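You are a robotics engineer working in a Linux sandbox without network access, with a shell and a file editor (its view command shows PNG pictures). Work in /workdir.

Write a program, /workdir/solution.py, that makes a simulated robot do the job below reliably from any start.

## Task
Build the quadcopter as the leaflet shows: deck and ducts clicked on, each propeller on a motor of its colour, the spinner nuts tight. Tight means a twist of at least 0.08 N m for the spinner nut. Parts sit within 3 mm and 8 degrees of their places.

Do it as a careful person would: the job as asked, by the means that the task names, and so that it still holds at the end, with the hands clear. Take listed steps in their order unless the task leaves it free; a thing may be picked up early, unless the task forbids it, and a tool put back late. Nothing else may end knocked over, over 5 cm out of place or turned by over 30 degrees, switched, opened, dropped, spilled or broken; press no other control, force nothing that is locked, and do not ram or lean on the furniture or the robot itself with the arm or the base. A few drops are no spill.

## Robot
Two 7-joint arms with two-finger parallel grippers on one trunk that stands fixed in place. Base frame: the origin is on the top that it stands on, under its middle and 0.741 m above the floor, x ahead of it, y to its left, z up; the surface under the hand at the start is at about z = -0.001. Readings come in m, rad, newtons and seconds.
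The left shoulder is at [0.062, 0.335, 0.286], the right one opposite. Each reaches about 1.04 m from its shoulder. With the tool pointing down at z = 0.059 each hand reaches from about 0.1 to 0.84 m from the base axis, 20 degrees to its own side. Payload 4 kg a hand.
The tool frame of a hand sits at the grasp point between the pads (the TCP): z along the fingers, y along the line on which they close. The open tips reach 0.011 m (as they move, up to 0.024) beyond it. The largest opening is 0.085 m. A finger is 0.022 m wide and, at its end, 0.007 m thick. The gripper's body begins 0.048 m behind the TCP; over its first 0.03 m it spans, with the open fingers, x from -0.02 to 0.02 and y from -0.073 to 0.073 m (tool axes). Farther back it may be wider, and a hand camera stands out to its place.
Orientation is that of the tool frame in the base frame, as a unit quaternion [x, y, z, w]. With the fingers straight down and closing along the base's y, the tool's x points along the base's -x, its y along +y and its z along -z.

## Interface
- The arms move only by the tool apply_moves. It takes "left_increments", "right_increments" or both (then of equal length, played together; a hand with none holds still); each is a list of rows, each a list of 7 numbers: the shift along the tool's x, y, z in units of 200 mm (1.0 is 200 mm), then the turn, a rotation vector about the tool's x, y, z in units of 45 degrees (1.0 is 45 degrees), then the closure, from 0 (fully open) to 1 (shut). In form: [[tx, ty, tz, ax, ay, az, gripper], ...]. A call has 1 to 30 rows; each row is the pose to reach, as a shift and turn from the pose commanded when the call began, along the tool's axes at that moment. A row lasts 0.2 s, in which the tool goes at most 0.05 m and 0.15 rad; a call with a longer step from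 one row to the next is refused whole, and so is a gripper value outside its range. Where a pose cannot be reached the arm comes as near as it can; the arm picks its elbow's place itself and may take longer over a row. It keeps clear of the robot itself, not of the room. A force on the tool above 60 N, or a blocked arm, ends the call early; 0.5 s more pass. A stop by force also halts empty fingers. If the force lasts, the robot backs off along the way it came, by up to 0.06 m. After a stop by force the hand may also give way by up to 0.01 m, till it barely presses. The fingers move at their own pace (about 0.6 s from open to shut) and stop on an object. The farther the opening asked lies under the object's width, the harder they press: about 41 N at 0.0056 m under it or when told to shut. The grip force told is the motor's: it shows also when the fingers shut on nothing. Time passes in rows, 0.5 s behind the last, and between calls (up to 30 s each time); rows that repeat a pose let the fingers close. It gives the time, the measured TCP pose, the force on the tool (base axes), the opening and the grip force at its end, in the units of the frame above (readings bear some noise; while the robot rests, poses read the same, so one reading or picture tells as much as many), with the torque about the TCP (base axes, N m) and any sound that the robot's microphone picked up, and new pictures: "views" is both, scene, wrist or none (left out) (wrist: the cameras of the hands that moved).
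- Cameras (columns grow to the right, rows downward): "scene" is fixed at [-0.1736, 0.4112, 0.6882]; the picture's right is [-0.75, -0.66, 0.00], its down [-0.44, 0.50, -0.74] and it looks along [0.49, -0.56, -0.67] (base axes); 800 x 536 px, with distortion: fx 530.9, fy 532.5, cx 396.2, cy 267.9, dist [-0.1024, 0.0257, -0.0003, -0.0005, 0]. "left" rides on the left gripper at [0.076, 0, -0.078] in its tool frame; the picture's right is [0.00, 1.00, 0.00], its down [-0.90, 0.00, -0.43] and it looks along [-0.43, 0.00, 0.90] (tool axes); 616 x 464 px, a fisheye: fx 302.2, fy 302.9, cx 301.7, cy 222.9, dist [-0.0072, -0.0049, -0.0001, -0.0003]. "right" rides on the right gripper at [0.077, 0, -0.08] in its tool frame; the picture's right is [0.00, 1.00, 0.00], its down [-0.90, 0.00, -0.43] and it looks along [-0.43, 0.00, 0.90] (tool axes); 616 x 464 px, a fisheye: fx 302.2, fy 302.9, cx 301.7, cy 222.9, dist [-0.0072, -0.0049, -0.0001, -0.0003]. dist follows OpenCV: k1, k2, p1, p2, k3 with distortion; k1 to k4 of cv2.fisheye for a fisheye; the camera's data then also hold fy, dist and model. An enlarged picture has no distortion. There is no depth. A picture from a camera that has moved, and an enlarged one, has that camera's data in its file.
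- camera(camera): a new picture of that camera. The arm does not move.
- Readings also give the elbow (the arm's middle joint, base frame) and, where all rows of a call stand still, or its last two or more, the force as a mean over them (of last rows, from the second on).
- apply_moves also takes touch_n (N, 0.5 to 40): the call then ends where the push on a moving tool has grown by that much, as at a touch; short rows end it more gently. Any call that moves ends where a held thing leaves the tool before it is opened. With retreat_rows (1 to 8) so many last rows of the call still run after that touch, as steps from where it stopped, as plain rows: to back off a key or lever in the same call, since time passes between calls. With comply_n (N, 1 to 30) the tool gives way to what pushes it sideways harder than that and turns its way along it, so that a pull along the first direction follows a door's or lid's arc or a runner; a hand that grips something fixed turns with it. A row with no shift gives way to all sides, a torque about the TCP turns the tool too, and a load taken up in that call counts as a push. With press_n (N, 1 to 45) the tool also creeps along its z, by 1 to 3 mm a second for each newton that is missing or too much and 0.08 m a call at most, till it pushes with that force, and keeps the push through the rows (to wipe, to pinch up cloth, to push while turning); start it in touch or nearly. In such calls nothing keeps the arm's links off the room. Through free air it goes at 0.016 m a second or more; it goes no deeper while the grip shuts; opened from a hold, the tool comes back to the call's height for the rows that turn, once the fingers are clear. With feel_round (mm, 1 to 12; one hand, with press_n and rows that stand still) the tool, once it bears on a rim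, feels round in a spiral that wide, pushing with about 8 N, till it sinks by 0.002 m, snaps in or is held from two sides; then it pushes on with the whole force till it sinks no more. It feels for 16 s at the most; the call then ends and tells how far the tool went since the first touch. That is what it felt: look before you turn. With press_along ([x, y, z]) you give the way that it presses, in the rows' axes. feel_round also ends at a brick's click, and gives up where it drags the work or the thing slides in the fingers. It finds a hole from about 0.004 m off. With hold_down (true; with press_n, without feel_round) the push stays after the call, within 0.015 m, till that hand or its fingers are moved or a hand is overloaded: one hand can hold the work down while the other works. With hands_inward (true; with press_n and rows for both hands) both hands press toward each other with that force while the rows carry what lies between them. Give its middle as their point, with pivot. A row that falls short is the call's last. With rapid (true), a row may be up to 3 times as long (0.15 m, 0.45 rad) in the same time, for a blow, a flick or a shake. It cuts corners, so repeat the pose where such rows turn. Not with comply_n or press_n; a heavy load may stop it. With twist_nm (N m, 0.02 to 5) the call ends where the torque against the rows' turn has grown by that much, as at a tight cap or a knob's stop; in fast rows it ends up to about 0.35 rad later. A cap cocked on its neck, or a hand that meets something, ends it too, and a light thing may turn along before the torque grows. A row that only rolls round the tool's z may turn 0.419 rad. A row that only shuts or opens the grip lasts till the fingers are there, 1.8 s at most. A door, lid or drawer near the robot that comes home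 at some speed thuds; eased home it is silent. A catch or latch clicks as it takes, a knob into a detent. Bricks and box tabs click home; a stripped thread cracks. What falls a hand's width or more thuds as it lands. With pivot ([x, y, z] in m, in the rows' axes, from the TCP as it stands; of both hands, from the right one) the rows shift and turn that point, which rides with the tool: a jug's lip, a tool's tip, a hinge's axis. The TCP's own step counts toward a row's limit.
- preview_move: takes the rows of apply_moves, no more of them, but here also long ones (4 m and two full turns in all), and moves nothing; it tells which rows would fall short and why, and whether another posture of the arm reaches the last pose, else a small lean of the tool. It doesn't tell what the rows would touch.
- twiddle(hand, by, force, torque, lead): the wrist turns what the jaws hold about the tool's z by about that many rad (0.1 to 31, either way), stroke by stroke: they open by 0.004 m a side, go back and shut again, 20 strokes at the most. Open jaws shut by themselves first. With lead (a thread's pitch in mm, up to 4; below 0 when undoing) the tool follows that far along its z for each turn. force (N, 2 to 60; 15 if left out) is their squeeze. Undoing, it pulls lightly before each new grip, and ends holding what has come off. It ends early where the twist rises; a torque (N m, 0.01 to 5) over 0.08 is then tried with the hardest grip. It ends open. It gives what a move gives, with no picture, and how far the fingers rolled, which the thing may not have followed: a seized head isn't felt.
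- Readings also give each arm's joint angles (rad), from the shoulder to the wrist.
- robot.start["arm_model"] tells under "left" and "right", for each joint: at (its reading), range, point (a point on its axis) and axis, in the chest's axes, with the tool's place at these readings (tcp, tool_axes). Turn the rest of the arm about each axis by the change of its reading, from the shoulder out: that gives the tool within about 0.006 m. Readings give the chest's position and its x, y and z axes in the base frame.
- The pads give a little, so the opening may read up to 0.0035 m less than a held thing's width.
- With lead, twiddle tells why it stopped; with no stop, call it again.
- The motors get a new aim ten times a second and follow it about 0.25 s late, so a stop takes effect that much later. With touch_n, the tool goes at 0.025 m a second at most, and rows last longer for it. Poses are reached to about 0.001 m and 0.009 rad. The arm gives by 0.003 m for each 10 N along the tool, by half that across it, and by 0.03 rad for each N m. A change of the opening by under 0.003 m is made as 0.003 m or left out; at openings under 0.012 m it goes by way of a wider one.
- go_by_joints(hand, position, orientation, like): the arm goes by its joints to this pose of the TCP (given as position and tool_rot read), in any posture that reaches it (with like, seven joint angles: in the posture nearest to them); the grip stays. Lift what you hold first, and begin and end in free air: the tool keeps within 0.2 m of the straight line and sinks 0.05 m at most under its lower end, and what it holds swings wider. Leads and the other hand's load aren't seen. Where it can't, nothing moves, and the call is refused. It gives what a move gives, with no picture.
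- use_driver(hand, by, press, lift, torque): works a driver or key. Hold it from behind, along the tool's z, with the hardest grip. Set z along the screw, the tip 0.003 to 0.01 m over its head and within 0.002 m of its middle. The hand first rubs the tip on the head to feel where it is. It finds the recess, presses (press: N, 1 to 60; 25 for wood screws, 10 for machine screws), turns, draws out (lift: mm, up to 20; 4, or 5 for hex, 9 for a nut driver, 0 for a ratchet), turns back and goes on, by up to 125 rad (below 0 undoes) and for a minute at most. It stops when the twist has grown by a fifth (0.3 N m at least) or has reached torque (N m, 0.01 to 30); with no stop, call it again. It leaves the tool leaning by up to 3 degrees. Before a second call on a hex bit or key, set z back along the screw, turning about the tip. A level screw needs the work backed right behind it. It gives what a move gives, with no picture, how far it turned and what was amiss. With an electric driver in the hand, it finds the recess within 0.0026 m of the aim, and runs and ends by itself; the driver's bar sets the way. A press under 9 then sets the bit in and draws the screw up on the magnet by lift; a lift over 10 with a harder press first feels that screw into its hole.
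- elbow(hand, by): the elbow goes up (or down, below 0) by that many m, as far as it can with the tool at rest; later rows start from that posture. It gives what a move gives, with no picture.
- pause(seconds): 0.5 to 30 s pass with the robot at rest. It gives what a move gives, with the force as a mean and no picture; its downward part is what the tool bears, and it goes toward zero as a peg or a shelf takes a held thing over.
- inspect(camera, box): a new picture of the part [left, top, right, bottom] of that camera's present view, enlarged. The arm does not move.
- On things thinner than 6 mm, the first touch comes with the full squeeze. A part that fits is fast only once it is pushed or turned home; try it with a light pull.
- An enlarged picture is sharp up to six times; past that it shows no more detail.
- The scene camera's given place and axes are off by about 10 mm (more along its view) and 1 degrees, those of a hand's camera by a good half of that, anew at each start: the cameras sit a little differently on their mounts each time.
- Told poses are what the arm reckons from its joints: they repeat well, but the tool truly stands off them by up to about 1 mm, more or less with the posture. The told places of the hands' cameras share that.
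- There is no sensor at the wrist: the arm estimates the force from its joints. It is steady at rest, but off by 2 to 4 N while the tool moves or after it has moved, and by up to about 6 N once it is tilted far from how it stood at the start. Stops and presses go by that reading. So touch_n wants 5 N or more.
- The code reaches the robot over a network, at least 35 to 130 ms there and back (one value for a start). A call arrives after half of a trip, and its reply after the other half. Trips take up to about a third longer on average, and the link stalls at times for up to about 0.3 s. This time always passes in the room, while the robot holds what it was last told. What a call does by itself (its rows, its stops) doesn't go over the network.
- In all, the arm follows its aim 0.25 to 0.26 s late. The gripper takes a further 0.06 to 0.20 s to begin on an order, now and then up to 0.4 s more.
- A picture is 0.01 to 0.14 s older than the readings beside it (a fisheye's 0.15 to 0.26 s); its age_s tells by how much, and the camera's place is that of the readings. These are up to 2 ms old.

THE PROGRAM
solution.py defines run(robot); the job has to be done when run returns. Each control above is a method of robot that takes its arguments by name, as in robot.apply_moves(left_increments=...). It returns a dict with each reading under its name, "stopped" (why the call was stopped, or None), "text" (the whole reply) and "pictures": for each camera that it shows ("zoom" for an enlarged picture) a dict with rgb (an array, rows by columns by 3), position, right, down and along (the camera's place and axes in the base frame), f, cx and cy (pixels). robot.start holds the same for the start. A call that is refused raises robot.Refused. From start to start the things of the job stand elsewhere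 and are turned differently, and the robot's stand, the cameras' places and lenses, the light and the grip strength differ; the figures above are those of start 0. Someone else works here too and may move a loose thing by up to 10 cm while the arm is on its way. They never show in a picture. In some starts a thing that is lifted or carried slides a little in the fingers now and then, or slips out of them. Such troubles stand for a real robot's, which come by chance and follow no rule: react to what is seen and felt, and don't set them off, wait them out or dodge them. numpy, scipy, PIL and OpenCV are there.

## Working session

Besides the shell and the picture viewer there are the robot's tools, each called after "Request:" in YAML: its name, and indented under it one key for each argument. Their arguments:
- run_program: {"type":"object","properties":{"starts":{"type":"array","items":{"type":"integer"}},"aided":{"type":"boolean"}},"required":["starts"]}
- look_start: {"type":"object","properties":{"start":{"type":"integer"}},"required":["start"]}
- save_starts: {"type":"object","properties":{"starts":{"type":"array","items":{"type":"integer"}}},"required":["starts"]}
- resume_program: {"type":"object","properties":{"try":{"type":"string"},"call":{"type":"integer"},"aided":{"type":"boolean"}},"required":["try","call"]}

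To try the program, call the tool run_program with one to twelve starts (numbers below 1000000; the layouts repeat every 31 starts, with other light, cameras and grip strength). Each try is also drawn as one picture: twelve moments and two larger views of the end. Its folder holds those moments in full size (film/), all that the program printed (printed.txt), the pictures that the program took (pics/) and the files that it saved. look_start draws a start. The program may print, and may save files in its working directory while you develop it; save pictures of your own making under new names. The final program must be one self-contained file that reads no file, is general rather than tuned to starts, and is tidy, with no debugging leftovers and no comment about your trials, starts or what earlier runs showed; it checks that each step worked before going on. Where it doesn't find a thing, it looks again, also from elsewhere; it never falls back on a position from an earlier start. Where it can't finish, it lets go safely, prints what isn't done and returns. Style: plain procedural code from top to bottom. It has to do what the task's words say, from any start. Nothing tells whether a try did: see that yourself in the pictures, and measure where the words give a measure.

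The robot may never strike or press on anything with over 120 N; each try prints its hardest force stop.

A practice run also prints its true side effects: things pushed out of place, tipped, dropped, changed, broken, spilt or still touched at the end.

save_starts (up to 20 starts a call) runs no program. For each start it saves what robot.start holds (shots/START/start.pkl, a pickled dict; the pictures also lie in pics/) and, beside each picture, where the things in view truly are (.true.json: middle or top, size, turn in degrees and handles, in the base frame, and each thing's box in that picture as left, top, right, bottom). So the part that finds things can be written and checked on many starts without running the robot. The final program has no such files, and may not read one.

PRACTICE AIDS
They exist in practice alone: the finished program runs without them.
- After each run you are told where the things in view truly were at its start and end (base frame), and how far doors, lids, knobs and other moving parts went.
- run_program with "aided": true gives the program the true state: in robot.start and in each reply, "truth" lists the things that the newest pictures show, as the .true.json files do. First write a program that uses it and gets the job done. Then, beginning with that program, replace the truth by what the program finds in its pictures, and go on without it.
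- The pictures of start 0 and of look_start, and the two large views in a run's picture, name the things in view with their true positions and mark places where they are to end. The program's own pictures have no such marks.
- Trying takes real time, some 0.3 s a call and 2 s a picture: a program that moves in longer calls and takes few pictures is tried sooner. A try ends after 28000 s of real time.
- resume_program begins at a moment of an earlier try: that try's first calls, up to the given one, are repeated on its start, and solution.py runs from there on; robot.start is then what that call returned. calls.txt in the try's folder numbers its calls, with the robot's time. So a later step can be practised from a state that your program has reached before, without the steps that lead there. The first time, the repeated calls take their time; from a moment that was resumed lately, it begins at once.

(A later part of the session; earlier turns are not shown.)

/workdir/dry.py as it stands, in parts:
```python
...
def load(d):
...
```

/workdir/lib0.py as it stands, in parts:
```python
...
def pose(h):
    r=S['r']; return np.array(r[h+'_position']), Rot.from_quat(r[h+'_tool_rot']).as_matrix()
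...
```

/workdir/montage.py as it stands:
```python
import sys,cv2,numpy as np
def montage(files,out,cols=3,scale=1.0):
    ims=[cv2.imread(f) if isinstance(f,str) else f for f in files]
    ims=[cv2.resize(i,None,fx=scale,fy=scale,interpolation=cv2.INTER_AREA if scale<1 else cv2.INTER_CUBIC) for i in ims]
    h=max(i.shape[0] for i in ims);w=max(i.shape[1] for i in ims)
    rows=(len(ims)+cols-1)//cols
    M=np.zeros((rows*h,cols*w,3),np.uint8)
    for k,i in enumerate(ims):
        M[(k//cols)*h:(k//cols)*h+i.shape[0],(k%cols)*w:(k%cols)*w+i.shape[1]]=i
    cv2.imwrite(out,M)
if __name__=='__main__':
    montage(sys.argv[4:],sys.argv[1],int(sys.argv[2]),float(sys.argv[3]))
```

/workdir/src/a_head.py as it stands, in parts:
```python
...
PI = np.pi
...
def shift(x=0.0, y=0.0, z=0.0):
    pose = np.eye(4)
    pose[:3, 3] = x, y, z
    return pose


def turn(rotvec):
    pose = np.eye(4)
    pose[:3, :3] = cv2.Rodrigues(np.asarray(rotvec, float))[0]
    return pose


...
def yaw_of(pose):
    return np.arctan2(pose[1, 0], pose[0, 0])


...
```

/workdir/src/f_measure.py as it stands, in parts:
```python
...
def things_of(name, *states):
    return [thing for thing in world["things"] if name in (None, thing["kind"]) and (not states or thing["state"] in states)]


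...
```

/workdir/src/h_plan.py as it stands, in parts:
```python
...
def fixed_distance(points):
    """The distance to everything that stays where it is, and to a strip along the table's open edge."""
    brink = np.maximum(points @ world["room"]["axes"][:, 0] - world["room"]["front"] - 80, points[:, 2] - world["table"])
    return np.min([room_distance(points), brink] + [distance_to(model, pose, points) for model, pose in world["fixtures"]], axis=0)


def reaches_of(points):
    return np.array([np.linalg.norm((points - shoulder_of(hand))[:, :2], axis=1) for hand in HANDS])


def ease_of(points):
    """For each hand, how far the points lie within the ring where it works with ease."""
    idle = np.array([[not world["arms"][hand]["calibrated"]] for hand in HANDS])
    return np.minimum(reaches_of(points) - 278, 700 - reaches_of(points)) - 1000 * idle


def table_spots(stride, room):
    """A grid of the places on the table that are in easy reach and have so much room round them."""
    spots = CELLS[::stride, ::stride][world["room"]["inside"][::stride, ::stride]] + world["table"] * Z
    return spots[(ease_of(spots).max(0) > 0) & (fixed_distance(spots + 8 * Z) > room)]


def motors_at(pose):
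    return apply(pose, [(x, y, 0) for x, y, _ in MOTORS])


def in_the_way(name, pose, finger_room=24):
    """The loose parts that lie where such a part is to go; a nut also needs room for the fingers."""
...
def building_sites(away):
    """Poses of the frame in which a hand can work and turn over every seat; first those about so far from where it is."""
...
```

```bash
cd /workdir; cat tmp/dryall.txt | cut -c1-200; grep -n "ADVANCE" runs/044_start79/log.txt | head -30
```

```text
4_start0   ok  cpu 123 robot 1511 wall 6 r:deck.r r:batt.l nut moves 4
4_start1   ok  cpu 321 robot 1638 wall 4 r:boar.l s:SLIDE lee:16 lee:16 nut moves 7
5_start2   ok  cpu 381 robot 1511 wall 2 r:deck.r nut moves 7
4_start3   ok  cpu 200 robot 1508 wall 3 r:fram.r r:deck.l s:SLIDE lee:16 lee:16 nut moves 5
4_start4   ok  cpu 225 robot 1539 wall 3 r:came.r r:duct.l nut moves 6
7_start5   ok  cpu 253 robot 1570 wall 3 r:fram.l r:came.l r:deck~r nut moves 6
5_start6   ok  cpu 286 robot 1530 wall 3 r:fram.l r:deck.r r:batt.l nut moves 4
5_start8   ok  cpu 319 robot 1475 wall 5 s:SLIDE lee:19 lee:16 nut moves 5
5_start9   ok  cpu 255 robot 1550 wall 3 r:deck~r nut moves 6
_start10   ok  cpu 151 robot 1517 wall 4 r:deck.r nut moves 7
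_start11   MISSING [('nut', [[523.0, -680.0]])] cpu 144 robot 1423 wall 2 r:fram.l r:boar.r r:deck.r s:SLIDE nut moves 6
_start12   ok  cpu 201 robot 1788 wall 2 r:fram.r r:came.r r:duct.r r:gree.r r:oran~r r:gree.r s:ROLL nut moves 7
_start13   ok  cpu 135 robot 1520 wall 3 r:deck.l nut moves 7
_start14   ok  cpu 187 robot 1507 wall 7 r:deck.l nut moves 6
_start15   ok  cpu 210 robot 1526 wall 4  nut moves 7
_start16   ok  cpu 145 robot 1581 wall 3 r:fram.l r:came~r r:deck~r nut moves 6
_start17   ok  cpu 121 robot 1629 wall 4 r:fram.r r:came.r r:deck.r s:SLIDE lee:16 lee:16 nut moves 6
_start18   ok  cpu 142 robot 1495 wall 3 s:SLIDE lee:19 lee:16 nut moves 6
_start19   ok  cpu 224 robot 1545 wall 6 r:deck.r s:SLIDE lee:16 lee:16 nut moves 6
_start20   ok  cpu 259 robot 1585 wall 2 r:deck.l s:ROLL nut moves 6
_start21   ok  cpu 204 robot 1563 wall 3 r:fram.l r:deck.r s:ROLL nut moves 7
_start22   ok  cpu 165 robot 1542 wall 2 r:fram.l nut moves 8
_start23   ok  cpu 138 robot 1532 wall 3 r:deck~r nut moves 5
_start26   ok  cpu 123 robot 1472 wall 2 r:fram.l nut moves 5
_start24   ok  cpu 167 robot 1611 wall 5 r:boar~r r:deck.l nut moves 6
_start27   ok  cpu 93 robot 1452 wall 11  nut moves 6
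_start28   ok  cpu 88 robot 1447 wall 2 lee:19 lee:16 nut moves 6
_start29   ok  cpu 98 robot 1575 wall 7 r:came.r r:boar.r r:deck.r nut moves 5
_start30   ok  cpu 120 robot 1544 wall 2 r:fram.l r:deck.l nut moves 7
_start25   ok  cpu 142 robot 1814 wall 3 r:boar.r r:batt.r r:fram.r r:duct.r r:duct.r r:duct.r nut moves 7
228:==== ADVANCE ['camera', 'board'] call 105
261:==== ADVANCE ['camera', 'board'] call 124
292:==== ADVANCE ['camera', 'board'] call 146
339:==== ADVANCE ['board'] call 172
386:==== ADVANCE ['deck'] call 198
510:==== ADVANCE ['deck'] call 221
564:==== ADVANCE ['battery'] call 253
629:==== ADVANCE ['duct', 'duct', 'duct', 'duct'] call 291
646:==== ADVANCE ['duct', 'duct', 'duct', 'duct'] call 298
718:==== ADVANCE ['duct', 'duct', 'duct'] call 338
791:==== ADVANCE ['duct', 'duct'] call 381
857:==== ADVANCE ['duct'] call 418
1092:==== ADVANCE ['duct'] call 418
1291:==== ADVANCE ['duct'] call 422
1490:==== ADVANCE ['duct'] call 426
1689:==== ADVANCE ['duct'] call 431
1888:==== ADVANCE ['duct'] call 435
2087:==== ADVANCE ['duct'] call 439
2286:==== ADVANCE ['duct'] call 443
2485:==== ADVANCE ['duct'] call 447
2684:==== ADVANCE ['duct'] call 451
2883:==== ADVANCE ['duct'] call 455
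3082:==== ADVANCE ['duct'] call 459
3281:==== ADVANCE ['duct'] call 463
3480:==== ADVANCE ['duct'] call 467
3679:==== ADVANCE ['duct'] call 471
3878:==== ADVANCE ['duct'] call 476
4077:==== ADVANCE ['duct'] call 480
4276:==== ADVANCE ['duct'] call 484
4475:==== ADVANCE ['duct'] call 488
```

View /workdir/runs/044_start79/film.png

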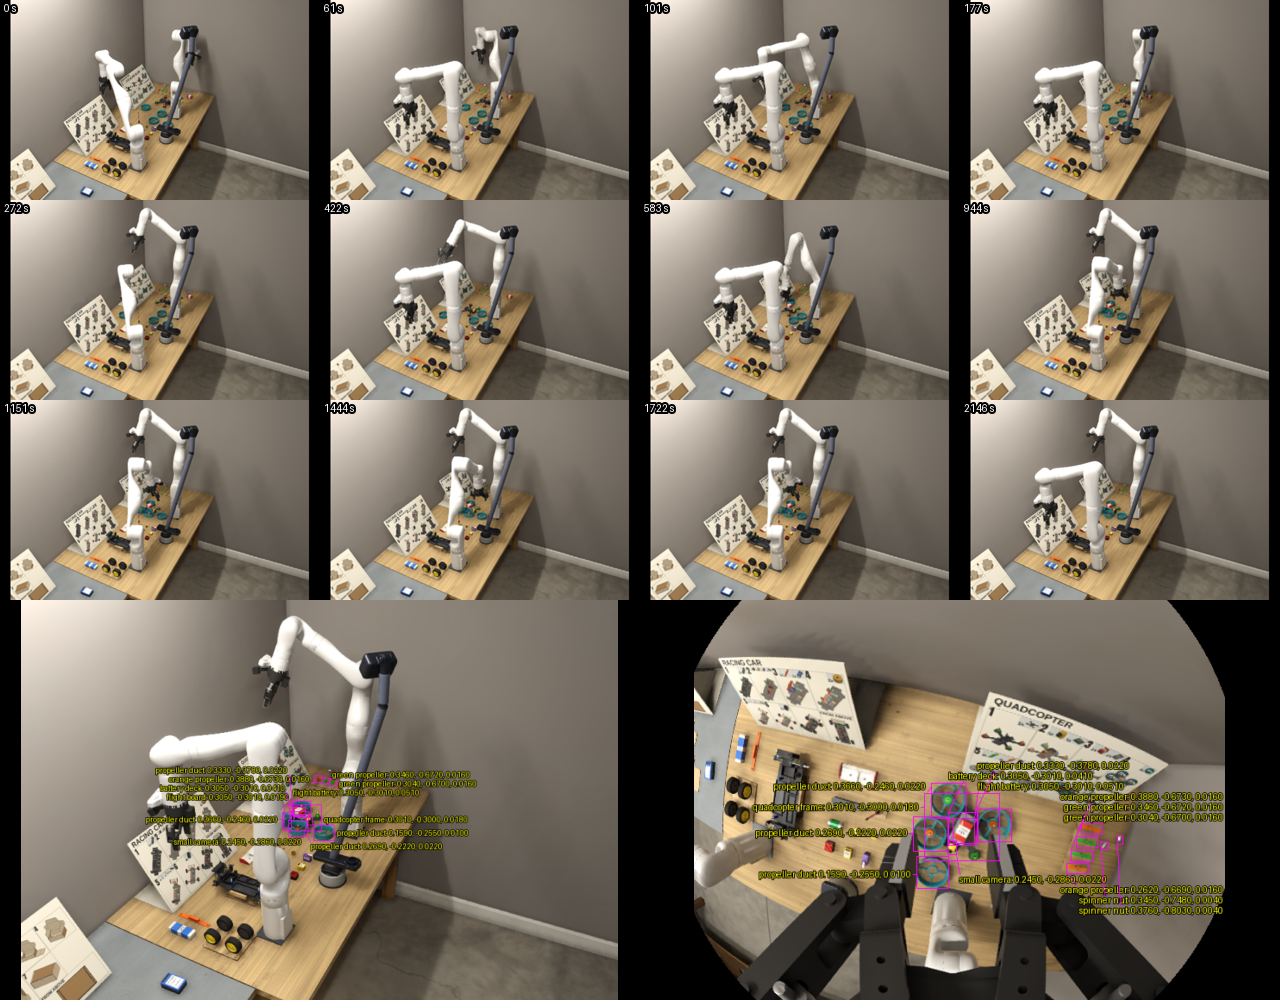

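```bash
cd /workdir && sed -n '228,262p' runs/044_start79/log.txt | cut -c1-260; echo ...; sed -n '857,880p;1060,1110p' runs/044_start79/log.txt | cut -c1-260
```

```text
==== ADVANCE ['camera', 'board'] call 105
> building_sites 0 [call 105 t 226.1]
< building_sites [array([[  -0.25,    0.97,    0.  ,  300.  ],
       [  -0.97,   -0.25,    0.  ,  (0.6s)
> clear_away <duct loose [ 353.94 -320.33   -4.65] yaw 50.6 tilt 0.0> [call 105 t 226.1]
  > plan_shift <duct loose [ 353.94 -320.33   -4.65] yaw 50.6 tilt 0.0> [0. 0. 0.] yaw 0.0 tilt 0.0 fn [call 105 t 226.1]
  < plan_shift <plan left w4 o20.0 cost 0.89 hold [-10.48  39.12  30.65] yaw -165.0 tilt 180.0 target [ 472.   -128.     -4.32] yaw 110.6 tilt 0.0>  (27.7s)
  > relocate <duct loose [ 353.94 -320.33   -4.65] yaw 50.6 tilt 0.0> <plan left w4 o20.0 cost 0.89 hold [-10.48  39.12  30.65] yaw -165.0 tilt 180.0 target [ 472.   -128.     -4.32] yaw 110.6 tilt 0.0> [call 105 t 226.1]
    > take_hold <duct loose [ 353.94 -320.33   -4.65] yaw 50.6 tilt 0.0> <plan left w4 o20.0 cost 0.89 hold [-10.48  39.12  30.65] yaw -165.0 tilt 180.0 target [ 472.   -128.     -4.32] yaw 110.6 tilt 0.0> [call 105 t 226.1]
      > travel left [ 317.04 -303.56   70.98] yaw -114.4 tilt 180.0 [ 317.06 -303.58   27.98] yaw -114.4 tilt 180.0 [ 317.04 -303.56   70.98] yaw -114.4 tilt 180.0 [ 317.06 -303.58   47.98] yaw -114.4 tilt 180.0 [call 106 t 241.7]
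      < travel True  (2.0s)
      fit 57 duct e0.78 c0.84 ok [ 354.15 -319.14   -3.96] yaw 50.6 tilt 0.1 moved [0.2  1.19 0.01]
      fit 58 duct e0.79 c0.81 ok [ 354.19 -319.04   -4.42] yaw 50.6 tilt 0.1 moved [ 0.05  0.1  -0.44]
      #113 apply_moves {'touch_n': 7} pos [ 317.7 -302.4   25.8] F [-0.3, 1.6, 0.8] M [-0.18, 0.0, 0.1] open 0.02 0.1  []
    < take_hold True  (14.3s)
    > lift left [call 114 t 253.2]
    < lift True  (2.7s)
    > set_down left [ 472.   -128.     -4.32] yaw 110.6 tilt 0.0 [call 115 t 256.4]
      > travel left [ 439.   -151.48   62.44] yaw -54.4 tilt 180.0 [ 439.   -151.48   28.44] yaw -54.4 tilt 180.0 [ 439.   -151.48   71.44] yaw -54.4 tilt 180.0 [ 439.   -151.48   48.44] yaw -54.4 tilt 180.0 [call 115 t 256.4]
      < travel True  (4.5s)
      > sight_load left [call 117 t 261.3]
        fit 59 duct e0.73 c0.57 ok [ 473.   -127.47   32.08] yaw 110.5 tilt 0.5 moved [0.66 0.41 0.28]
      < sight_load True held [  0.16 -41.27  30.14] yaw -164.9 tilt 179.4 (0.8s)
      #120 apply_moves {'touch_n': 8} pos [ 438.1 -151.5   32.2] F [0.1, 1.5, 1.6] M [-0.13, -0.07, 0.07] open 0.0044 37.6  []
      #121 apply_moves {'touch_n': 7} pos [ 438.2 -151.9   26.7] F [0.0, 0.6, 2.2] M [-0.01, -0.09, 0.21] open 0.0044 37.6  []
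      > let_go left loose 14 [call 121 t 266.3]
      < let_go None  (1.6s)
      fit 60 duct e0.79 c0.63 ok [ 472.04 -128.56   -4.3 ] yaw 110.4 tilt 0.0 moved [ 0.04 -0.56 -0.33]
    < set_down True  (12.1s)
    > put_away left [call 124 t 269.6]
    < put_away None  (0.0s)
  < relocate True  (29.1s)
< clear_away True  (56.8s)
==== ADVANCE ['camera', 'board'] call 124
> building_sites 0 [call 124 t 269.6]
...
==== ADVANCE ['duct'] call 418
> building_sites 0 [call 418 t 723.2]
< building_sites [array([[  -0.24,    0.97,   -0.  ,  300.64],
       [  -0.97,   -0.24,   -0.  ,  (0.3s)
> plan_seating <duct loose [ 158.82 -255.09   -3.78] yaw 3.6 tilt 0.1> [ 68. -50.  12.] yaw 0.0 tilt 0.0 [call 418 t 723.2]
< plan_seating None  (1.7s)
> plan_shift <duct loose [ 158.82 -255.09   -3.78] yaw 3.6 tilt 0.1> [0. 0. 0.] yaw 0.0 tilt 0.0 fn [call 418 t 723.2]
  > plan_seating <duct loose [ 472.   -128.     -4.32] yaw 3.6 tilt 0.0> [ 68. -50.  12.] yaw 0.0 tilt 0.0 [call 418 t 723.2]
  < plan_seating None  (2.6s)
  > plan_seating <duct loose [ 472.   -128.     -4.32] yaw -26.4 tilt 0.0> [ 68. -50.  12.] yaw 0.0 tilt 0.0 [call 418 t 723.2]
  < plan_seating None  (3.4s)
  > plan_seating <duct loose [ 472.   -128.     -4.32] yaw 33.6 tilt 0.0> [ 68. -50.  12.] yaw 0.0 tilt 0.0 [call 418 t 723.2]
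  < plan_seating None  (2.4s)
  > plan_seating <duct loose [ 472.   -128.     -4.32] yaw -56.4 tilt 0.0> [ 68. -50.  12.] yaw 0.0 tilt 0.0 [call 418 t 723.2]
  < plan_seating None  (2.4s)
  > plan_seating <duct loose [520.   -96.    -4.32] yaw -176.4 tilt 0.0> [ 68. -50.  12.] yaw 0.0 tilt 0.0 [call 418 t 723.2]
  < plan_seating None  (1.8s)
  > plan_seating <duct loose [520.   -96.    -4.32] yaw -86.4 tilt 0.0> [ 68. -50.  12.] yaw 0.0 tilt 0.0 [call 418 t 723.2]
  < plan_seating None  (1.8s)
  > plan_seating <duct loose [520.   -96.    -4.32] yaw 153.6 tilt 0.0> [ 68. -50.  12.] yaw 0.0 tilt 0.0 [call 418 t 723.2]
  < plan_seating None  (2.0s)
  > plan_seating <duct loose [520.   -96.    -4.32] yaw -116.4 tilt 0.0> [ 68. -50.  12.] yaw 0.0 tilt 0.0 [call 418 t 723.2]
  < plan_seating None  (3.1s)
  > plan_seating <duct loose [  56.   -192.     -4.32] yaw 3.6 tilt 0.0> [ 68. -50.  12.] yaw 0.0 tilt 0.0 [call 418 t 723.2]
  > plan_seating <duct loose [568.   -64.    -4.32] yaw -116.4 tilt 0.0> [ 68. -50.  12.] yaw 0.0 tilt 0.0 [call 418 t 723.2]
  < plan_seating None  (1.6s)
  > plan_seating <duct loose [568.   -64.    -4.32] yaw -146.4 tilt 0.0> [ 68. -50.  12.] yaw 0.0 tilt 0.0 [call 418 t 723.2]
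  < plan_seating None  (1.2s)
  > plan_seating <duct loose [ 168.   -144.     -4.32] yaw -26.4 tilt 0.0> [ 68. -50.  12.] yaw 0.0 tilt 0.0 [call 418 t 723.2]
  < plan_seating None  (0.9s)
  > plan_seating <duct loose [ 168.   -144.     -4.32] yaw -56.4 tilt 0.0> [ 68. -50.  12.] yaw 0.0 tilt 0.0 [call 418 t 723.2]
  < plan_seating None  (1.5s)
  > plan_seating <duct loose [ 168.   -144.     -4.32] yaw -56.4 tilt 0.0> [ 68. -50.  12.] yaw 0.0 tilt 0.0 [call 418 t 723.2]
  < plan_seating None  (2.1s)
  > plan_seating <duct loose [ 168.   -144.     -4.32] yaw 123.6 tilt 0.0> [ 68. -50.  12.] yaw 0.0 tilt 0.0 [call 418 t 723.2]
  < plan_seating None  (2.1s)
  > plan_seating <duct loose [ 568.   -128.     -4.32] yaw 123.6 tilt 0.0> [ 68. -50.  12.] yaw 0.0 tilt 0.0 [call 418 t 723.2]
  < plan_seating None  (1.0s)
  > plan_seating <duct loose [ 568.   -128.     -4.32] yaw 93.6 tilt 0.0> [ 68. -50.  12.] yaw 0.0 tilt 0.0 [call 418 t 723.2]
  < plan_seating None  (1.0s)
  > plan_seating <duct loose [ 568.   -128.     -4.32] yaw 153.6 tilt 0.0> [ 68. -50.  12.] yaw 0.0 tilt 0.0 [call 418 t 723.2]
  < plan_seating None  (1.2s)
  > plan_seating <duct loose [ 568.   -128.     -4.32] yaw 63.6 tilt 0.0> [ 68. -50.  12.] yaw 0.0 tilt 0.0 [call 418 t 723.2]
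  < plan_seating None  (1.6s)
  > plan_seating <duct loose [ 488.   -208.     -4.32] yaw 63.6 tilt 0.0> [ 68. -50.  12.] yaw 0.0 tilt 0.0 [call 418 t 723.2]
  < plan_seating None  (1.9s)
  > plan_seating <duct loose [ 488.   -208.     -4.32] yaw 3.6 tilt 0.0> [ 68. -50.  12.] yaw 0.0 tilt 0.0 [call 418 t 723.2]
  < plan_seating None  (1.5s)
  > plan_seating <duct loose [ 488.   -208.     -4.32] yaw 93.6 tilt 0.0> [ 68. -50.  12.] yaw 0.0 tilt 0.0 [call 418 t 723.2]
  < plan_seating None  (1.0s)
  > plan_seating <duct loose [ 488.   -208.     -4.32] yaw 33.6 tilt 0.0> [ 68. -50.  12.] yaw 0.0 tilt 0.0 [call 418 t 723.2]
  < plan_seating None  (1.4s)
< plan_shift None  (282.5s)
> make_room [{'kind': 'duct', 'pose': array([[   1.  ,   -0.06,    0.  ,  158.82],
       [  [call 418 t 723.2]
< make_room False  (0.0s)
==== ADVANCE ['duct'] call 418
> find_lost [call 418 t 723.2]
  > look_round <duct lost [ 158.82 -255.09   -3.78] yaw 3.6 tilt 0.1> [call 418 t 723.2]
    > look_at [ 158.83 -255.1    -4.32] 230 -0.5981713954859504 [call 418 t 723.2]
      > travel left [ 193.32 -206.58  217.84] yaw -125.4 tilt 165.0 [call 418 t 723.2]
      < travel True  (12.1s)
      fit 155 duct e0.93 c1.00 ok [ 158.76 -254.69   -4.05] yaw 4.2 tilt 0.0 moved [-0.03  1.41 -0.07]
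      recognise left duct [ 158.79 -256.1     9.52]  True 2.6s
    < look_at left  (19.3s)
  < look_round None  (19.3s)
  > sweep 0.4869465927814436 False [call 422 t 757.2]
  < sweep None  (0.0s)
< find_lost None  (19.3s)
> building_sites 0 [call 422 t 757.2]
< building_sites [array([[  -0.24,    0.97,   -0.  ,  300.64],
       [  -0.97,   -0.24,   -0.  ,  (0.3s)
> plan_seating <duct loose [ 158.76 -254.69   -4.05] yaw 4.2 tilt 0.0> [ 68. -50.  12.] yaw 0.0 tilt 0.0 [call 422 t 757.2]
< plan_seating None  (1.5s)
> plan_shift <duct loose [ 158.76 -254.69   -4.05] yaw 4.2 tilt 0.0> [0. 0. 0.] yaw 0.0 tilt 0.0 fn [call 422 t 757.2]
```

```bash
cd /workdir && sed -n '262,292p' runs/044_start79/log.txt | cut -c1-260; grep -n "fit .* frame" runs/044_start79/log.txt | cut -c1-150 | head -40; cat why.py
```

```text
> building_sites 0 [call 124 t 269.6]
< building_sites [array([[  -0.25,    0.97,    0.  ,  300.  ],
       [  -0.97,   -0.25,    0.  ,  (0.5s)
> relocate <frame loose [ 237.45 -495.31   -4.42] yaw -104.2 tilt 0.1> <plan right w44 o60.0 cost 2.87 hold [ 0.    2.67 25.15] yaw 90.0 tilt 170.0 target [ 300.   -300.     -4.32] yaw -104.2 tilt 0.0> [call 124 t 269.6]
  > take_hold <frame loose [ 237.45 -495.31   -4.42] yaw -104.2 tilt 0.1> <plan right w44 o60.0 cost 2.87 hold [ 0.    2.67 25.15] yaw 90.0 tilt 170.0 target [ 300.   -300.     -4.32] yaw -104.2 tilt 0.0> [call 124 t 269.6]
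    > travel left [350.  399.8 340. ] yaw 17.2 tilt 180.0 [call 124 t 269.6]
    < travel True  (2.7s)
    > travel right [ 247.66 -497.79   65.04] yaw -14.2 tilt 170.0 [ 240.05 -495.93   22.73] yaw -14.2 tilt 170.0 [ 247.66 -497.79   65.04] yaw -14.2 tilt 170.0 [ 240.05 -495.93   42.73] yaw -14.2 tilt 170.0 [call 127 t 276.2]
    < travel True  (2.3s)
    fit 61 frame e0.84 c0.88 ok [ 237.87 -493.89   -4.23] yaw -104.2 tilt 0.1 moved [0.42 1.43 0.45]
    fit 62 frame e0.83 c0.85 ok [ 237.83 -493.75   -4.09] yaw -104.2 tilt 0.0 moved [-0.04  0.13  0.58]
    #134 apply_moves {'touch_n': 7} pos [ 240.3 -494.    21.5] F [-0.2, -1.7, -0.3] M [0.29, -0.07, -0.06] open 0.06 0.1  []
  < take_hold True  (13.6s)
  > lift right [call 135 t 289.1]
  < lift True  (2.5s)
  > set_down right [ 300.   -300.     -4.32] yaw -104.2 tilt 0.0 [call 136 t 292.2]
    > travel right [ 302.34 -300.59   57.12] yaw -14.2 tilt 170.0 [ 302.34 -300.59   23.12] yaw -14.2 tilt 170.0 [ 309.91 -302.51   65.44] yaw -14.2 tilt 170.0 [ 302.34 -300.59   43.12] yaw -14.2 tilt 170.0 [call 136 t 292.2]
    < travel True  (4.8s)
    > sight_load right [call 139 t 297.7]
      fit 63 frame e0.82 c0.90 ok [ 299.68 -299.88   31.1 ] yaw -103.9 tilt 0.3 moved [-0.2   0.28 -0.26]
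    < sight_load True held [ 1.89 -0.23 26.13] yaw 89.7 tilt 170.1 (1.4s)
    #142 apply_moves {'touch_n': 8} pos [ 302.3 -300.9   28. ] F [0.5, -3.2, -1.0] M [0.58, 0.15, 0.01] open 0.044 40.5  []
    #143 apply_moves {'touch_n': 7} pos [ 302.1 -301.    21.9] F [-1.4, -3.3, 0.3] M [0.59, -0.07, -0.07] open 0.044 41.4  []
    > let_go right loose 14 [call 143 t 303.1]
    < let_go None  (1.9s)
    fit 64 frame e0.85 c0.85 ok [ 299.86 -299.77   -4.51] yaw -104.1 tilt 0.1 moved [-0.14  0.23  0.17]
  < set_down True  (13.4s)
  > put_away right [call 146 t 306.4]
  < put_away None  (0.0s)
< relocate True  (29.5s)
==== ADVANCE ['camera', 'board'] call 146
21:      fit 4 frame e0.83 c0.98 ok [ 241.1  -492.13   -9.59] yaw -104.7 tilt 0.3 moved [ 1.32 -5.96 -9.59]
132:    fit 37 frame e0.83 c0.98 ok [ 237.45 -495.31   -4.42] yaw -104.2 tilt 0.1 moved [-0.01  0.08  0.25]
271:    fit 61 frame e0.84 c0.88 ok [ 237.87 -493.89   -4.23] yaw -104.2 tilt 0.1 moved [0.42 1.43 0.45]
272:    fit 62 frame e0.83 c0.85 ok [ 237.83 -493.75   -4.09] yaw -104.2 tilt 0.0 moved [-0.04  0.13  0.58]
281:      fit 63 frame e0.82 c0.90 ok [ 299.68 -299.88   31.1 ] yaw -103.9 tilt 0.3 moved [-0.2   0.28 -0.26]
287:    fit 64 frame e0.85 c0.85 ok [ 299.86 -299.77   -4.51] yaw -104.1 tilt 0.1 moved [-0.14  0.23  0.17]
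314:    fit 68 frame e0.86 c0.90 ok [ 299.77 -300.23   -4.52] yaw -104.2 tilt 0.0 moved [-0.1  -0.47  0.15]
318:    fit 70 frame e0.82 c0.91 ok [ 299.78 -299.98   -4.16] yaw -104.1 tilt 0.0 moved [0.02 0.25 0.51]
320:    fit 71 frame e0.81 c0.89 ok [ 300.03 -300.13   -4.45] yaw -104.2 tilt 0.0 moved [ 0.24 -0.15  0.22]
330:        fit 73 frame e0.86 c0.92 ok [ 299.93 -299.79   -4.5 ] yaw -104.2 tilt 0.1 moved [-0.1   0.35  0.18]
361:    fit 78 frame+ e0.83 c0.93 ok [ 300.4  -299.84   -4.52] yaw -104.2 tilt 0.0 moved [ 0.47 -0.05  0.15]
365:    fit 80 frame+ e0.83 c0.88 ok [ 299.88 -299.61   -4.47] yaw -104.2 tilt 0.1 moved [-0.52  0.23  0.2 ]
367:    fit 81 frame+ e0.83 c0.83 ok [ 300.4  -299.84   -4.51] yaw -104.2 tilt 0.1 moved [ 0.52 -0.23  0.16]
377:        fit 83 frame+ e0.85 c0.90 ok [ 300.16 -299.79   -4.66] yaw -104.1 tilt 0.1 moved [-0.25  0.05  0.01]
534:    fit 92 frame+ e0.79 c0.79 ok [ 300.1  -299.39   -4.06] yaw -104.1 tilt 0.1 moved [-0.06  0.4  -0.08]
538:    fit 94 frame+ e0.80 c0.81 ok [ 300.43 -299.71   -3.62] yaw -104.0 tilt 0.1 moved [ 0.33 -0.32  0.36]
540:    fit 95 frame+ e0.81 c0.84 ok [ 300.72 -299.61   -4.06] yaw -104.0 tilt 0.0 moved [ 0.3   0.11 -0.08]
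545:    fit 97 frame+ e0.81 c0.84 ok [ 300.69 -299.44   -4.  ] yaw -104.1 tilt 0.0 moved [-0.03  0.17 -0.03]
555:        fit 99 frame+ e0.79 c0.80 ok [ 300.66 -299.48   -3.9 ] yaw -104.1 tilt 0.1 moved [-0.03 -0.05  0.07]
588:    fit 104 frame+ e0.83 c0.88 ok [ 300.42 -299.9    -4.5 ] yaw -104.2 tilt 0.1 moved [-0.25 -0.42  0.17]
592:    fit 106 frame+ e0.81 c0.88 ok [ 300.29 -299.76   -4.72] yaw -104.2 tilt 0.1 moved [-0.12  0.14 -0.05]
594:    fit 107 frame+ e0.81 c0.86 ok [ 300.37 -299.84   -4.44] yaw -104.2 tilt 0.1 moved [ 0.08 -0.08  0.23]
604:        fit 109 frame+ e0.79 c0.82 ok [ 300.84 -299.85   -4.22] yaw -104.2 tilt 0.0 moved [ 0.47 -0.    0.45]
613:        fit 111 frame+ e0.80 c0.85 ok [ 300.17 -299.91   -4.72] yaw -104.1 tilt 0.1 moved [-0.68 -0.06 -0.05]
620:        fit 112 frame+ e0.82 c0.85 ok [ 300.45 -299.76   -4.35] yaw -104.2 tilt 0.0 moved [0.28 0.15 0.32]
677:    fit 119 frame+ e0.87 c0.89 ok [ 300.27 -299.48   -4.47] yaw -104.2 tilt 0.2 moved [-0.18  0.28  0.21]
681:    fit 121 frame+ e0.88 c0.90 ok [ 300.1  -299.6    -4.59] yaw -104.2 tilt 0.1 moved [-0.16 -0.13  0.08]
683:    fit 122 frame+ e0.87 c0.91 ok [ 300.17 -299.59   -4.52] yaw -104.0 tilt 0.1 moved [0.06 0.02 0.15]
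693:        fit 124 frame+ e0.86 c0.92 ok [ 300.2  -299.62   -4.61] yaw -104.0 tilt 0.2 moved [ 0.03 -0.04  0.07]
702:        fit 126 frame+ e0.85 c0.90 ok [ 299.92 -299.4    -4.61] yaw -104.0 tilt 0.2 moved [-0.28  0.23  0.06]
709:        fit 127 frame+ e0.85 c0.89 ok [ 300.35 -299.47   -4.79] yaw -104.0 tilt 0.2 moved [ 0.43 -0.08 -0.12]
746:    fit 132 frame+ e0.83 c0.87 ok [ 300.19 -299.58   -4.  ] yaw -104.0 tilt 0.1 moved [-0.16 -0.1  -0.03]
750:    fit 134 frame+ e0.82 c0.87 ok [ 300.83 -300.08   -3.96] yaw -104.0 tilt 0.1 moved [ 0.63 -0.51  0.01]
752:    fit 135 frame+ e0.83 c0.89 ok [ 300.55 -300.18   -3.58] yaw -104.1 tilt 0.2 moved [-0.28 -0.09  0.39]
762:        fit 137 frame+ e0.82 c0.90 ok [ 300.62 -300.18   -3.87] yaw -104.1 tilt 0.1 moved [0.07 0.   0.11]
772:        fit 139 frame+ e0.86 c0.84 ok [ 300.66 -300.17   -3.97] yaw -104.1 tilt 0.1 moved [0.05 0.01 0.  ]
782:        fit 140 frame+ e0.86 c0.87 ok [ 300.55 -300.19   -3.92] yaw -104.0 tilt 0.1 moved [-0.12 -0.02  0.06]
815:    fit 145 frame+ e0.85 c0.92 ok [ 300.36 -299.94   -3.75] yaw -104.0 tilt 0.2 moved [-0.18  0.25  0.23]
819:    fit 147 frame+ e0.87 c0.88 ok [ 300.54 -300.34   -3.38] yaw -104.0 tilt 0.1 moved [ 0.17 -0.4   0.6 ]
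821:    fit 148 frame+ e0.87 c0.88 ok [ 300.44 -300.18   -3.73] yaw -104.1 tilt 0.1 moved [-0.1   0.16  0.24]
import sys; A=sys.argv[1:]; sys.argv=['x']; exec(open('/workdir/dry.py').read().replace("__name__=='__main__'","False"))
def stuck(f):
    w,jobs=pickle.load(open(f'tmp/stuck_{f}.pkl','rb')); world.clear(); world.update(w); S.update(t=0,wall=1e3,log=[]); return jobs
def culprit(hand,tools,opening,thing):
    c,r=balls_on_tool(tools,opening); hb=np.tile(hand_balls(opening),(len(c),1)); r=np.tile(r+1.5*(r>8),len(c)); c=c.reshape(-1,3)
    o=c-shoulder_of(hand)
    D={'table':c[:,2]-world['arms'][hand]['table']+2,'room':room_distance(c),'base':np.minimum(np.hypot(np.hypot(*o.T[:2]),np.maximum(o[:,2],0))-52,np.linalg.norm(o,axis=1)-80)}
    for i,(m,p) in enumerate(world['fixtures']): D['fix%d'%i]=distance_to(m,p,c)
    for i,t in enumerate(things_of(None,'loose','seated')):
        if t is not thing: D[t['kind']+str(i)]=distance_to(KINDS[t['kind']]['model'],t['pose'],c)
    k=min(D,key=lambda k:(D[k]-r).min()); return '%s %.1f %s'%(k,(D[k]-r).min()-1,hb[(D[k]-r).argmin()].round())
if A:
    jobs=stuck(A[0]); name,seat=jobs[0]; fr=things_of('frame')[0]; print(ps(fr['pose']),seat[:3,3],(fr['pose']@seat)[:3,3])
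    for t in things_of(name,'loose'):
        print(ps(t['pose']))
        for seating in (True,False):
            W=ways_to_pick(t,fr['pose']@seat if seating else shift(0,0,world['table']),seating); print(' ways',seating,[(w['hand'][0],round(np.degrees(np.arccos(w['tool'][2,2])))) for w in W])
        for h in holds(t,t['pose'],t['pose'],False)[:int(A[1]) if A[1:] else 8]:
            g=t['pose']@h['tool']
            print('  ',ps(h['tool']),[(hd[0],free_posture(hd,stations(g)) is not None) for hd in HANDS],culprit('right',[stations(g)[0]@shift(0,0,-b) for b in range(0,45,3)],h['width']+8,t))
```

View /workdir/runs/044_start79/map.png

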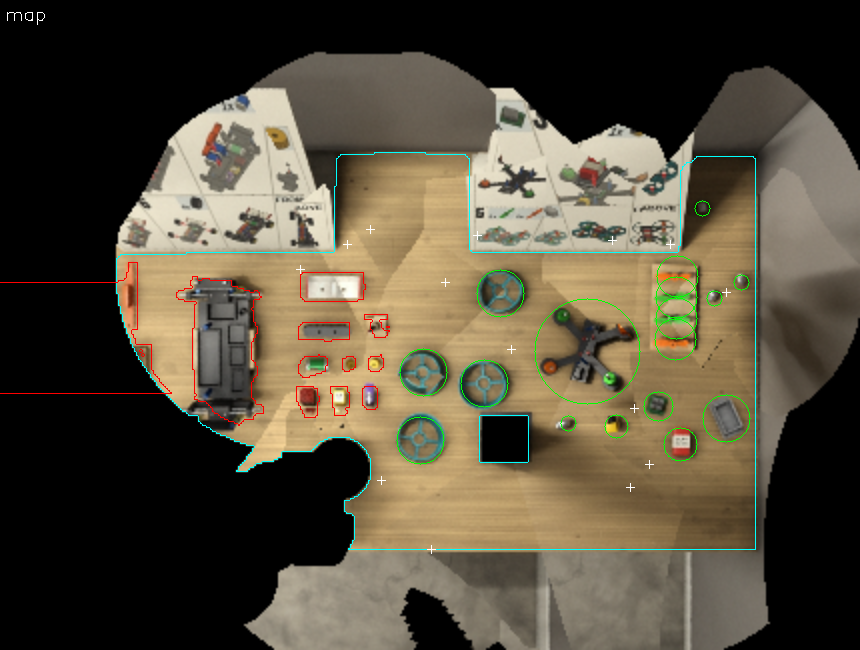

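```bash
cd /workdir && ls -d runs/*_start{17,48,79}; cat > tmp/s.py <<'E'
import sys; sys.argv=sys.argv[:1]
__name__='x'
exec(open('/workdir/why.py').read())
def terms(poses):
    seats = np.vstack([np.vstack([motors_at(pose), pose[:3, 3]]) for pose in poses])
    return np.array([ease_of(seats).max(0), reaches_of(seats).min(0) - 180, fixed_distance(seats + 8 * Z) - 44,
                    fixed_distance(seats + 138 * Z) - 112]).reshape(4,-1,5)
for d in open('worlds.txt').read().split()+['runs/044_start79']:
    load(d)
    here=things_of('frame')[0]['pose']
    poses = [here] + [shift(*spot) @ turn(Z * (yaw_of(here) + k * PI / 8)) for spot in table_spots(5, 60) for k in range(-4, 4)]
    T=terms(poses); sp=T.min((0,2)); s=building_sites(0)[0]
    print(d[-8:],'max %.0f'%sp.max(),'n>6',(sp>6).sum(),ps(poses[sp.argmax()]),'| chosen',ps(s),terms([s]).min(2)[:,0].round())
print(terms([s])[:,0].round()); print(reaches_of(motors_at(s)).round())
for k in np.argsort(-sp)[:12]: print(ps(poses[k]),T[:,k].min(1).round(),len(in_the_way('frame',poses[k])))
E
timeout 550 python3 tmp/s.py
```

```text
runs/020_start17
runs/031_start48
runs/044_start79
4_start0 max 88 n>6 657 [320.   -40.    -1.39] yaw 86.8 tilt 0.0 | chosen [ 279.62 -139.15   -1.01] yaw 176.8 tilt 0.1 [105.  28.  34.  40.]
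4_start1 max 75 n>6 408 [300.   -60.   -10.59] yaw -100.8 tilt 0.0 | chosen [ 308.58 -173.13  -10.67] yaw -100.8 tilt 0.1 [55. 32. 36. 41.]
5_start2 max 92 n>6 696 [320.    20.    -6.01] yaw -86.1 tilt 0.0 | chosen [322.07 -69.69  -5.78] yaw -86.1 tilt 0.0 [116. 108.  38.  42.]
4_start3 max 85 n>6 665 [320.    60.    -1.39] yaw -91.5 tilt 0.0 | chosen [360.   -40.    -1.39] yaw -69.0 tilt 0.0 [128. 167.   7.  28.]
4_start4 max 42 n>6 126 [ 340.   -220.     -4.94] yaw -175.3 tilt 0.0 | chosen [ 423.22 -363.41   -6.2 ] yaw -85.3 tilt 0.1 [ 31. 129.   5.   1.]
7_start5 max 63 n>6 346 [ 300.   -120.     -7.09] yaw -29.6 tilt 0.0 | chosen [ 320.   -260.     -7.09] yaw -97.1 tilt 0.0 [18. 22. 44. 41.]
5_start6 max 95 n>6 788 [ 340.   -140.     -7.19] yaw 107.4 tilt 0.0 | chosen [ 240.   -140.     -7.19] yaw 39.9 tilt 0.0 [125.  13.  70.  26.]
7_start7 max 4 n>6 0 [ 340.   -380.     -1.39] yaw -74.1 tilt 0.0 | chosen [ 300.   -560.     -1.39] yaw -119.1 tilt 0.0 [-6. 92. -6. 17.]
5_start8 max 73 n>6 469 [300.    60.    -3.74] yaw -75.4 tilt 0.0 | chosen [388.35  10.43  -3.79] yaw -75.4 tilt 0.1 [155. 194.   8.   4.]
5_start9 max 90 n>6 587 [ 340.   -120.     -7.77] yaw -82.0 tilt 0.0 | chosen [ 360.58 -214.44   -8.22] yaw 8.0 tilt 0.1 [50. 67. 45. 45.]
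_start10 max 77 n>6 641 [320.     0.    -8.81] yaw -78.3 tilt 0.0 | chosen [ 361.66 -112.06   -9.47] yaw -78.3 tilt 0.0 [117. 121.  21.  33.]
_start11 max 55 n>6 295 [ 340.   -180.     -4.28] yaw -88.5 tilt 0.0 | chosen [ 360.   -300.     -4.28] yaw -133.5 tilt 0.0 [16. 37. 14. 10.]
_start12 max -13 n>6 0 [ 360.   -260.     -9.35] yaw -76.0 tilt 0.0 | chosen [ 380.   -240.     -9.35] yaw -76.0 tilt 0.0 [ 10. 108. -12. -17.]
_start13 max 94 n>6 950 [340.   -20.    -7.33] yaw -81.7 tilt 0.0 | chosen [411.84 -54.27  -7.76] yaw -81.7 tilt 0.2 [145. 191.  38.  34.]
_start14 max 80 n>6 679 [320.    60.    -8.94] yaw -70.9 tilt 0.0 | chosen [396.35   1.34  -8.78] yaw -93.4 tilt 0.2 [185. 208.  23.  20.]
_start15 max 78 n>6 569 [320.   40.   -3.2] yaw -91.6 tilt 0.0 | chosen [373.62  16.69  -2.52] yaw -91.6 tilt 0.0 [163. 181.  38.  35.]
_start16 max 83 n>6 620 [300.   -80.    -5.54] yaw 76.1 tilt 0.0 | chosen [ 240.   -120.     -5.54] yaw 166.1 tilt 0.0 [127.  25.  86.   7.]
_start17 max 45 n>6 199 [ 340.   -220.     -7.43] yaw -171.9 tilt 0.0 | chosen [ 400.   -380.     -7.43] yaw -104.4 tilt 0.0 [ 15. 113.  15.  12.]
_start18 max 92 n>6 694 [320.    20.    -8.34] yaw 93.8 tilt 0.0 | chosen [410.48 -82.27  -8.25] yaw 26.3 tilt 0.2 [122. 176.   5.   1.]
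_start19 max 77 n>6 628 [300.   -60.    -2.07] yaw 82.0 tilt 0.0 | chosen [ 303.1  -188.56   -1.55] yaw 14.5 tilt 0.1 [63. 24.  8. 28.]
_start20 max 95 n>6 750 [320.   -60.    -3.96] yaw 83.3 tilt 0.0 | chosen [ 335.41 -188.11   -4.15] yaw 173.3 tilt 0.2 [70. 46. 14. 30.]
_start21 max 92 n>6 719 [340.   -20.    -1.82] yaw -77.1 tilt 0.0 | chosen [ 380.   -100.     -1.82] yaw -122.1 tilt 0.0 [ 91. 133.  19.  32.]
_start22 max 68 n>6 423 [300.    40.    -8.79] yaw -81.3 tilt 0.0 | chosen [ 360.   -100.     -8.79] yaw 8.7 tilt 0.0 [142. 114.  14.  10.]
_start23 max 90 n>6 698 [320.   -80.    -4.44] yaw 87.8 tilt 0.0 | chosen [ 343.02 -208.96   -4.24] yaw 42.8 tilt 0.1 [23. 48.  1. 26.]
_start24 max 71 n>6 482 [300.    0.   -2.8] yaw 88.8 tilt 0.0 | chosen [286.77 -92.59  -2.2 ] yaw 178.8 tilt 0.1 [126.  66.  81.  38.]
_start26 max 79 n>6 718 [320.   -40.    -2.06] yaw 95.4 tilt 0.0 | chosen [ 220.   -140.     -2.06] yaw 140.4 tilt 0.0 [119.  29.  64.  11.]
_start27 max 86 n>6 639 [320.     0.    -5.28] yaw -94.5 tilt 0.0 | chosen [ 294.87 -106.97   -4.31] yaw -162.0 tilt 0.1 [139.  61.  54.  42.]
_start28 max 73 n>6 671 [320.   -20.    -2.32] yaw -94.3 tilt 0.0 | chosen [368.71 -45.72  -1.99] yaw -71.8 tilt 0.0 [133. 169.  40.  36.]
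_start29 max 39 n>6 179 [ 300.   -140.     -0.83] yaw -87.8 tilt 0.0 | chosen [ 312.05 -262.95   -0.98] yaw -87.8 tilt 0.2 [ 6. 24. 35. 31.]
_start30 max 68 n>6 460 [300.    20.    -4.49] yaw -82.5 tilt 0.0 | chosen [ 360.   -100.     -4.49] yaw -82.5 tilt 0.0 [118. 123.  16.  31.]
_start25 max 19 n>6 5 [ -80. -640.    0.] yaw 156.2 tilt 0.0 | chosen [ -20. -660.    0.] yaw 156.2 tilt 0.0 [  6. 104.   7.  16.]
_start79 max 0 n>6 0 [ 300.   -260.     -4.32] yaw -171.7 tilt 0.0 | chosen [ 300.   -300.     -4.32] yaw -104.2 tilt 0.0 [-5. -4. 19. 10.]
[[ -2.  48. 110.  -5.  26.]
 [ 96. 136.  55.  -4.  62.]
 [ 44.  19.  78.  85.  72.]
 [ 41.  14.  10.  77.  69.]]
[[758. 652. 590. 705.]
 [276. 316. 235. 176.]]
[ 300.   -260.     -4.32] yaw -171.7 tilt 0.0 [26.  0.  7.  4.] 2
[ 300.   -280.     -4.32] yaw -171.7 tilt 0.0 [7. 0. 7. 4.] 1
[ 120.   -660.     -4.32] yaw -171.7 tilt 0.0 [ 13. 111.   1.  -0.] 2
[  80.   -660.     -4.32] yaw -171.7 tilt 0.0 [  4. 102.  41.  -0.] 2
[ 100.   -660.     -4.32] yaw -171.7 tilt 0.0 [ 10. 108.  21.  -0.] 2
[  60.   -660.     -4.32] yaw -171.7 tilt 0.0 [-1. 97. 25. -0.] 2
[  40.   -660.     -4.32] yaw -171.7 tilt 0.0 [-5. 93.  5. -0.] 2
[ 300.   -300.     -4.32] yaw -104.2 tilt 0.0 [-5. -4. 19. 10.] 1
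[  40.   -660.     -4.32] yaw 165.8 tilt 0.0 [-3. 95.  2. -6.] 3
[ 120.   -640.     -4.32] yaw -171.7 tilt 0.0 [-7. 91.  1. 15.] 2
[ 280.   -280.     -4.32] yaw -81.7 tilt 0.0 [-8.  2. 38. -2.] 3
[  60.   -660.     -4.32] yaw 165.8 tilt 0.0 [-8. 90. 22. -6.] 3
```

```bash
cd /workdir && cat worlds.txt | tr '\n' ' '; ls -d runs/*_start{7,38,69,12,43,74,105,25,56,87}; python3 montage.py tmp/m.png 2 0.8 runs/020_start17/map.png runs/031_start48/map.png runs/043_start69/map.png runs/044_start105/map.png
```

```text
runs/024_start0 runs/024_start1 runs/025_start2 runs/024_start3 runs/024_start4 runs/017_start5 runs/025_start6 runs/017_start7 runs/025_start8 runs/025_start9 runs/020_start10 runs/020_start11 runs/020_start12 runs/025_start13 runs/025_start14 runs/020_start15 runs/020_start16 runs/020_start17 runs/020_start18 runs/025_start19 runs/025_start20 runs/036_start21 runs/036_start22 runs/036_start23 runs/036_start24 runs/036_start26 runs/036_start27 runs/036_start28 runs/036_start29 runs/036_start30 tmp/w_start25 runs/015_start7
runs/016_start7
runs/017_start7
runs/020_start12
runs/031_start38
runs/031_start43
runs/036_start25
runs/037_start25
runs/042_start56
runs/042_start74
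runs/042_start87
runs/043_start69
runs/044_start105
```

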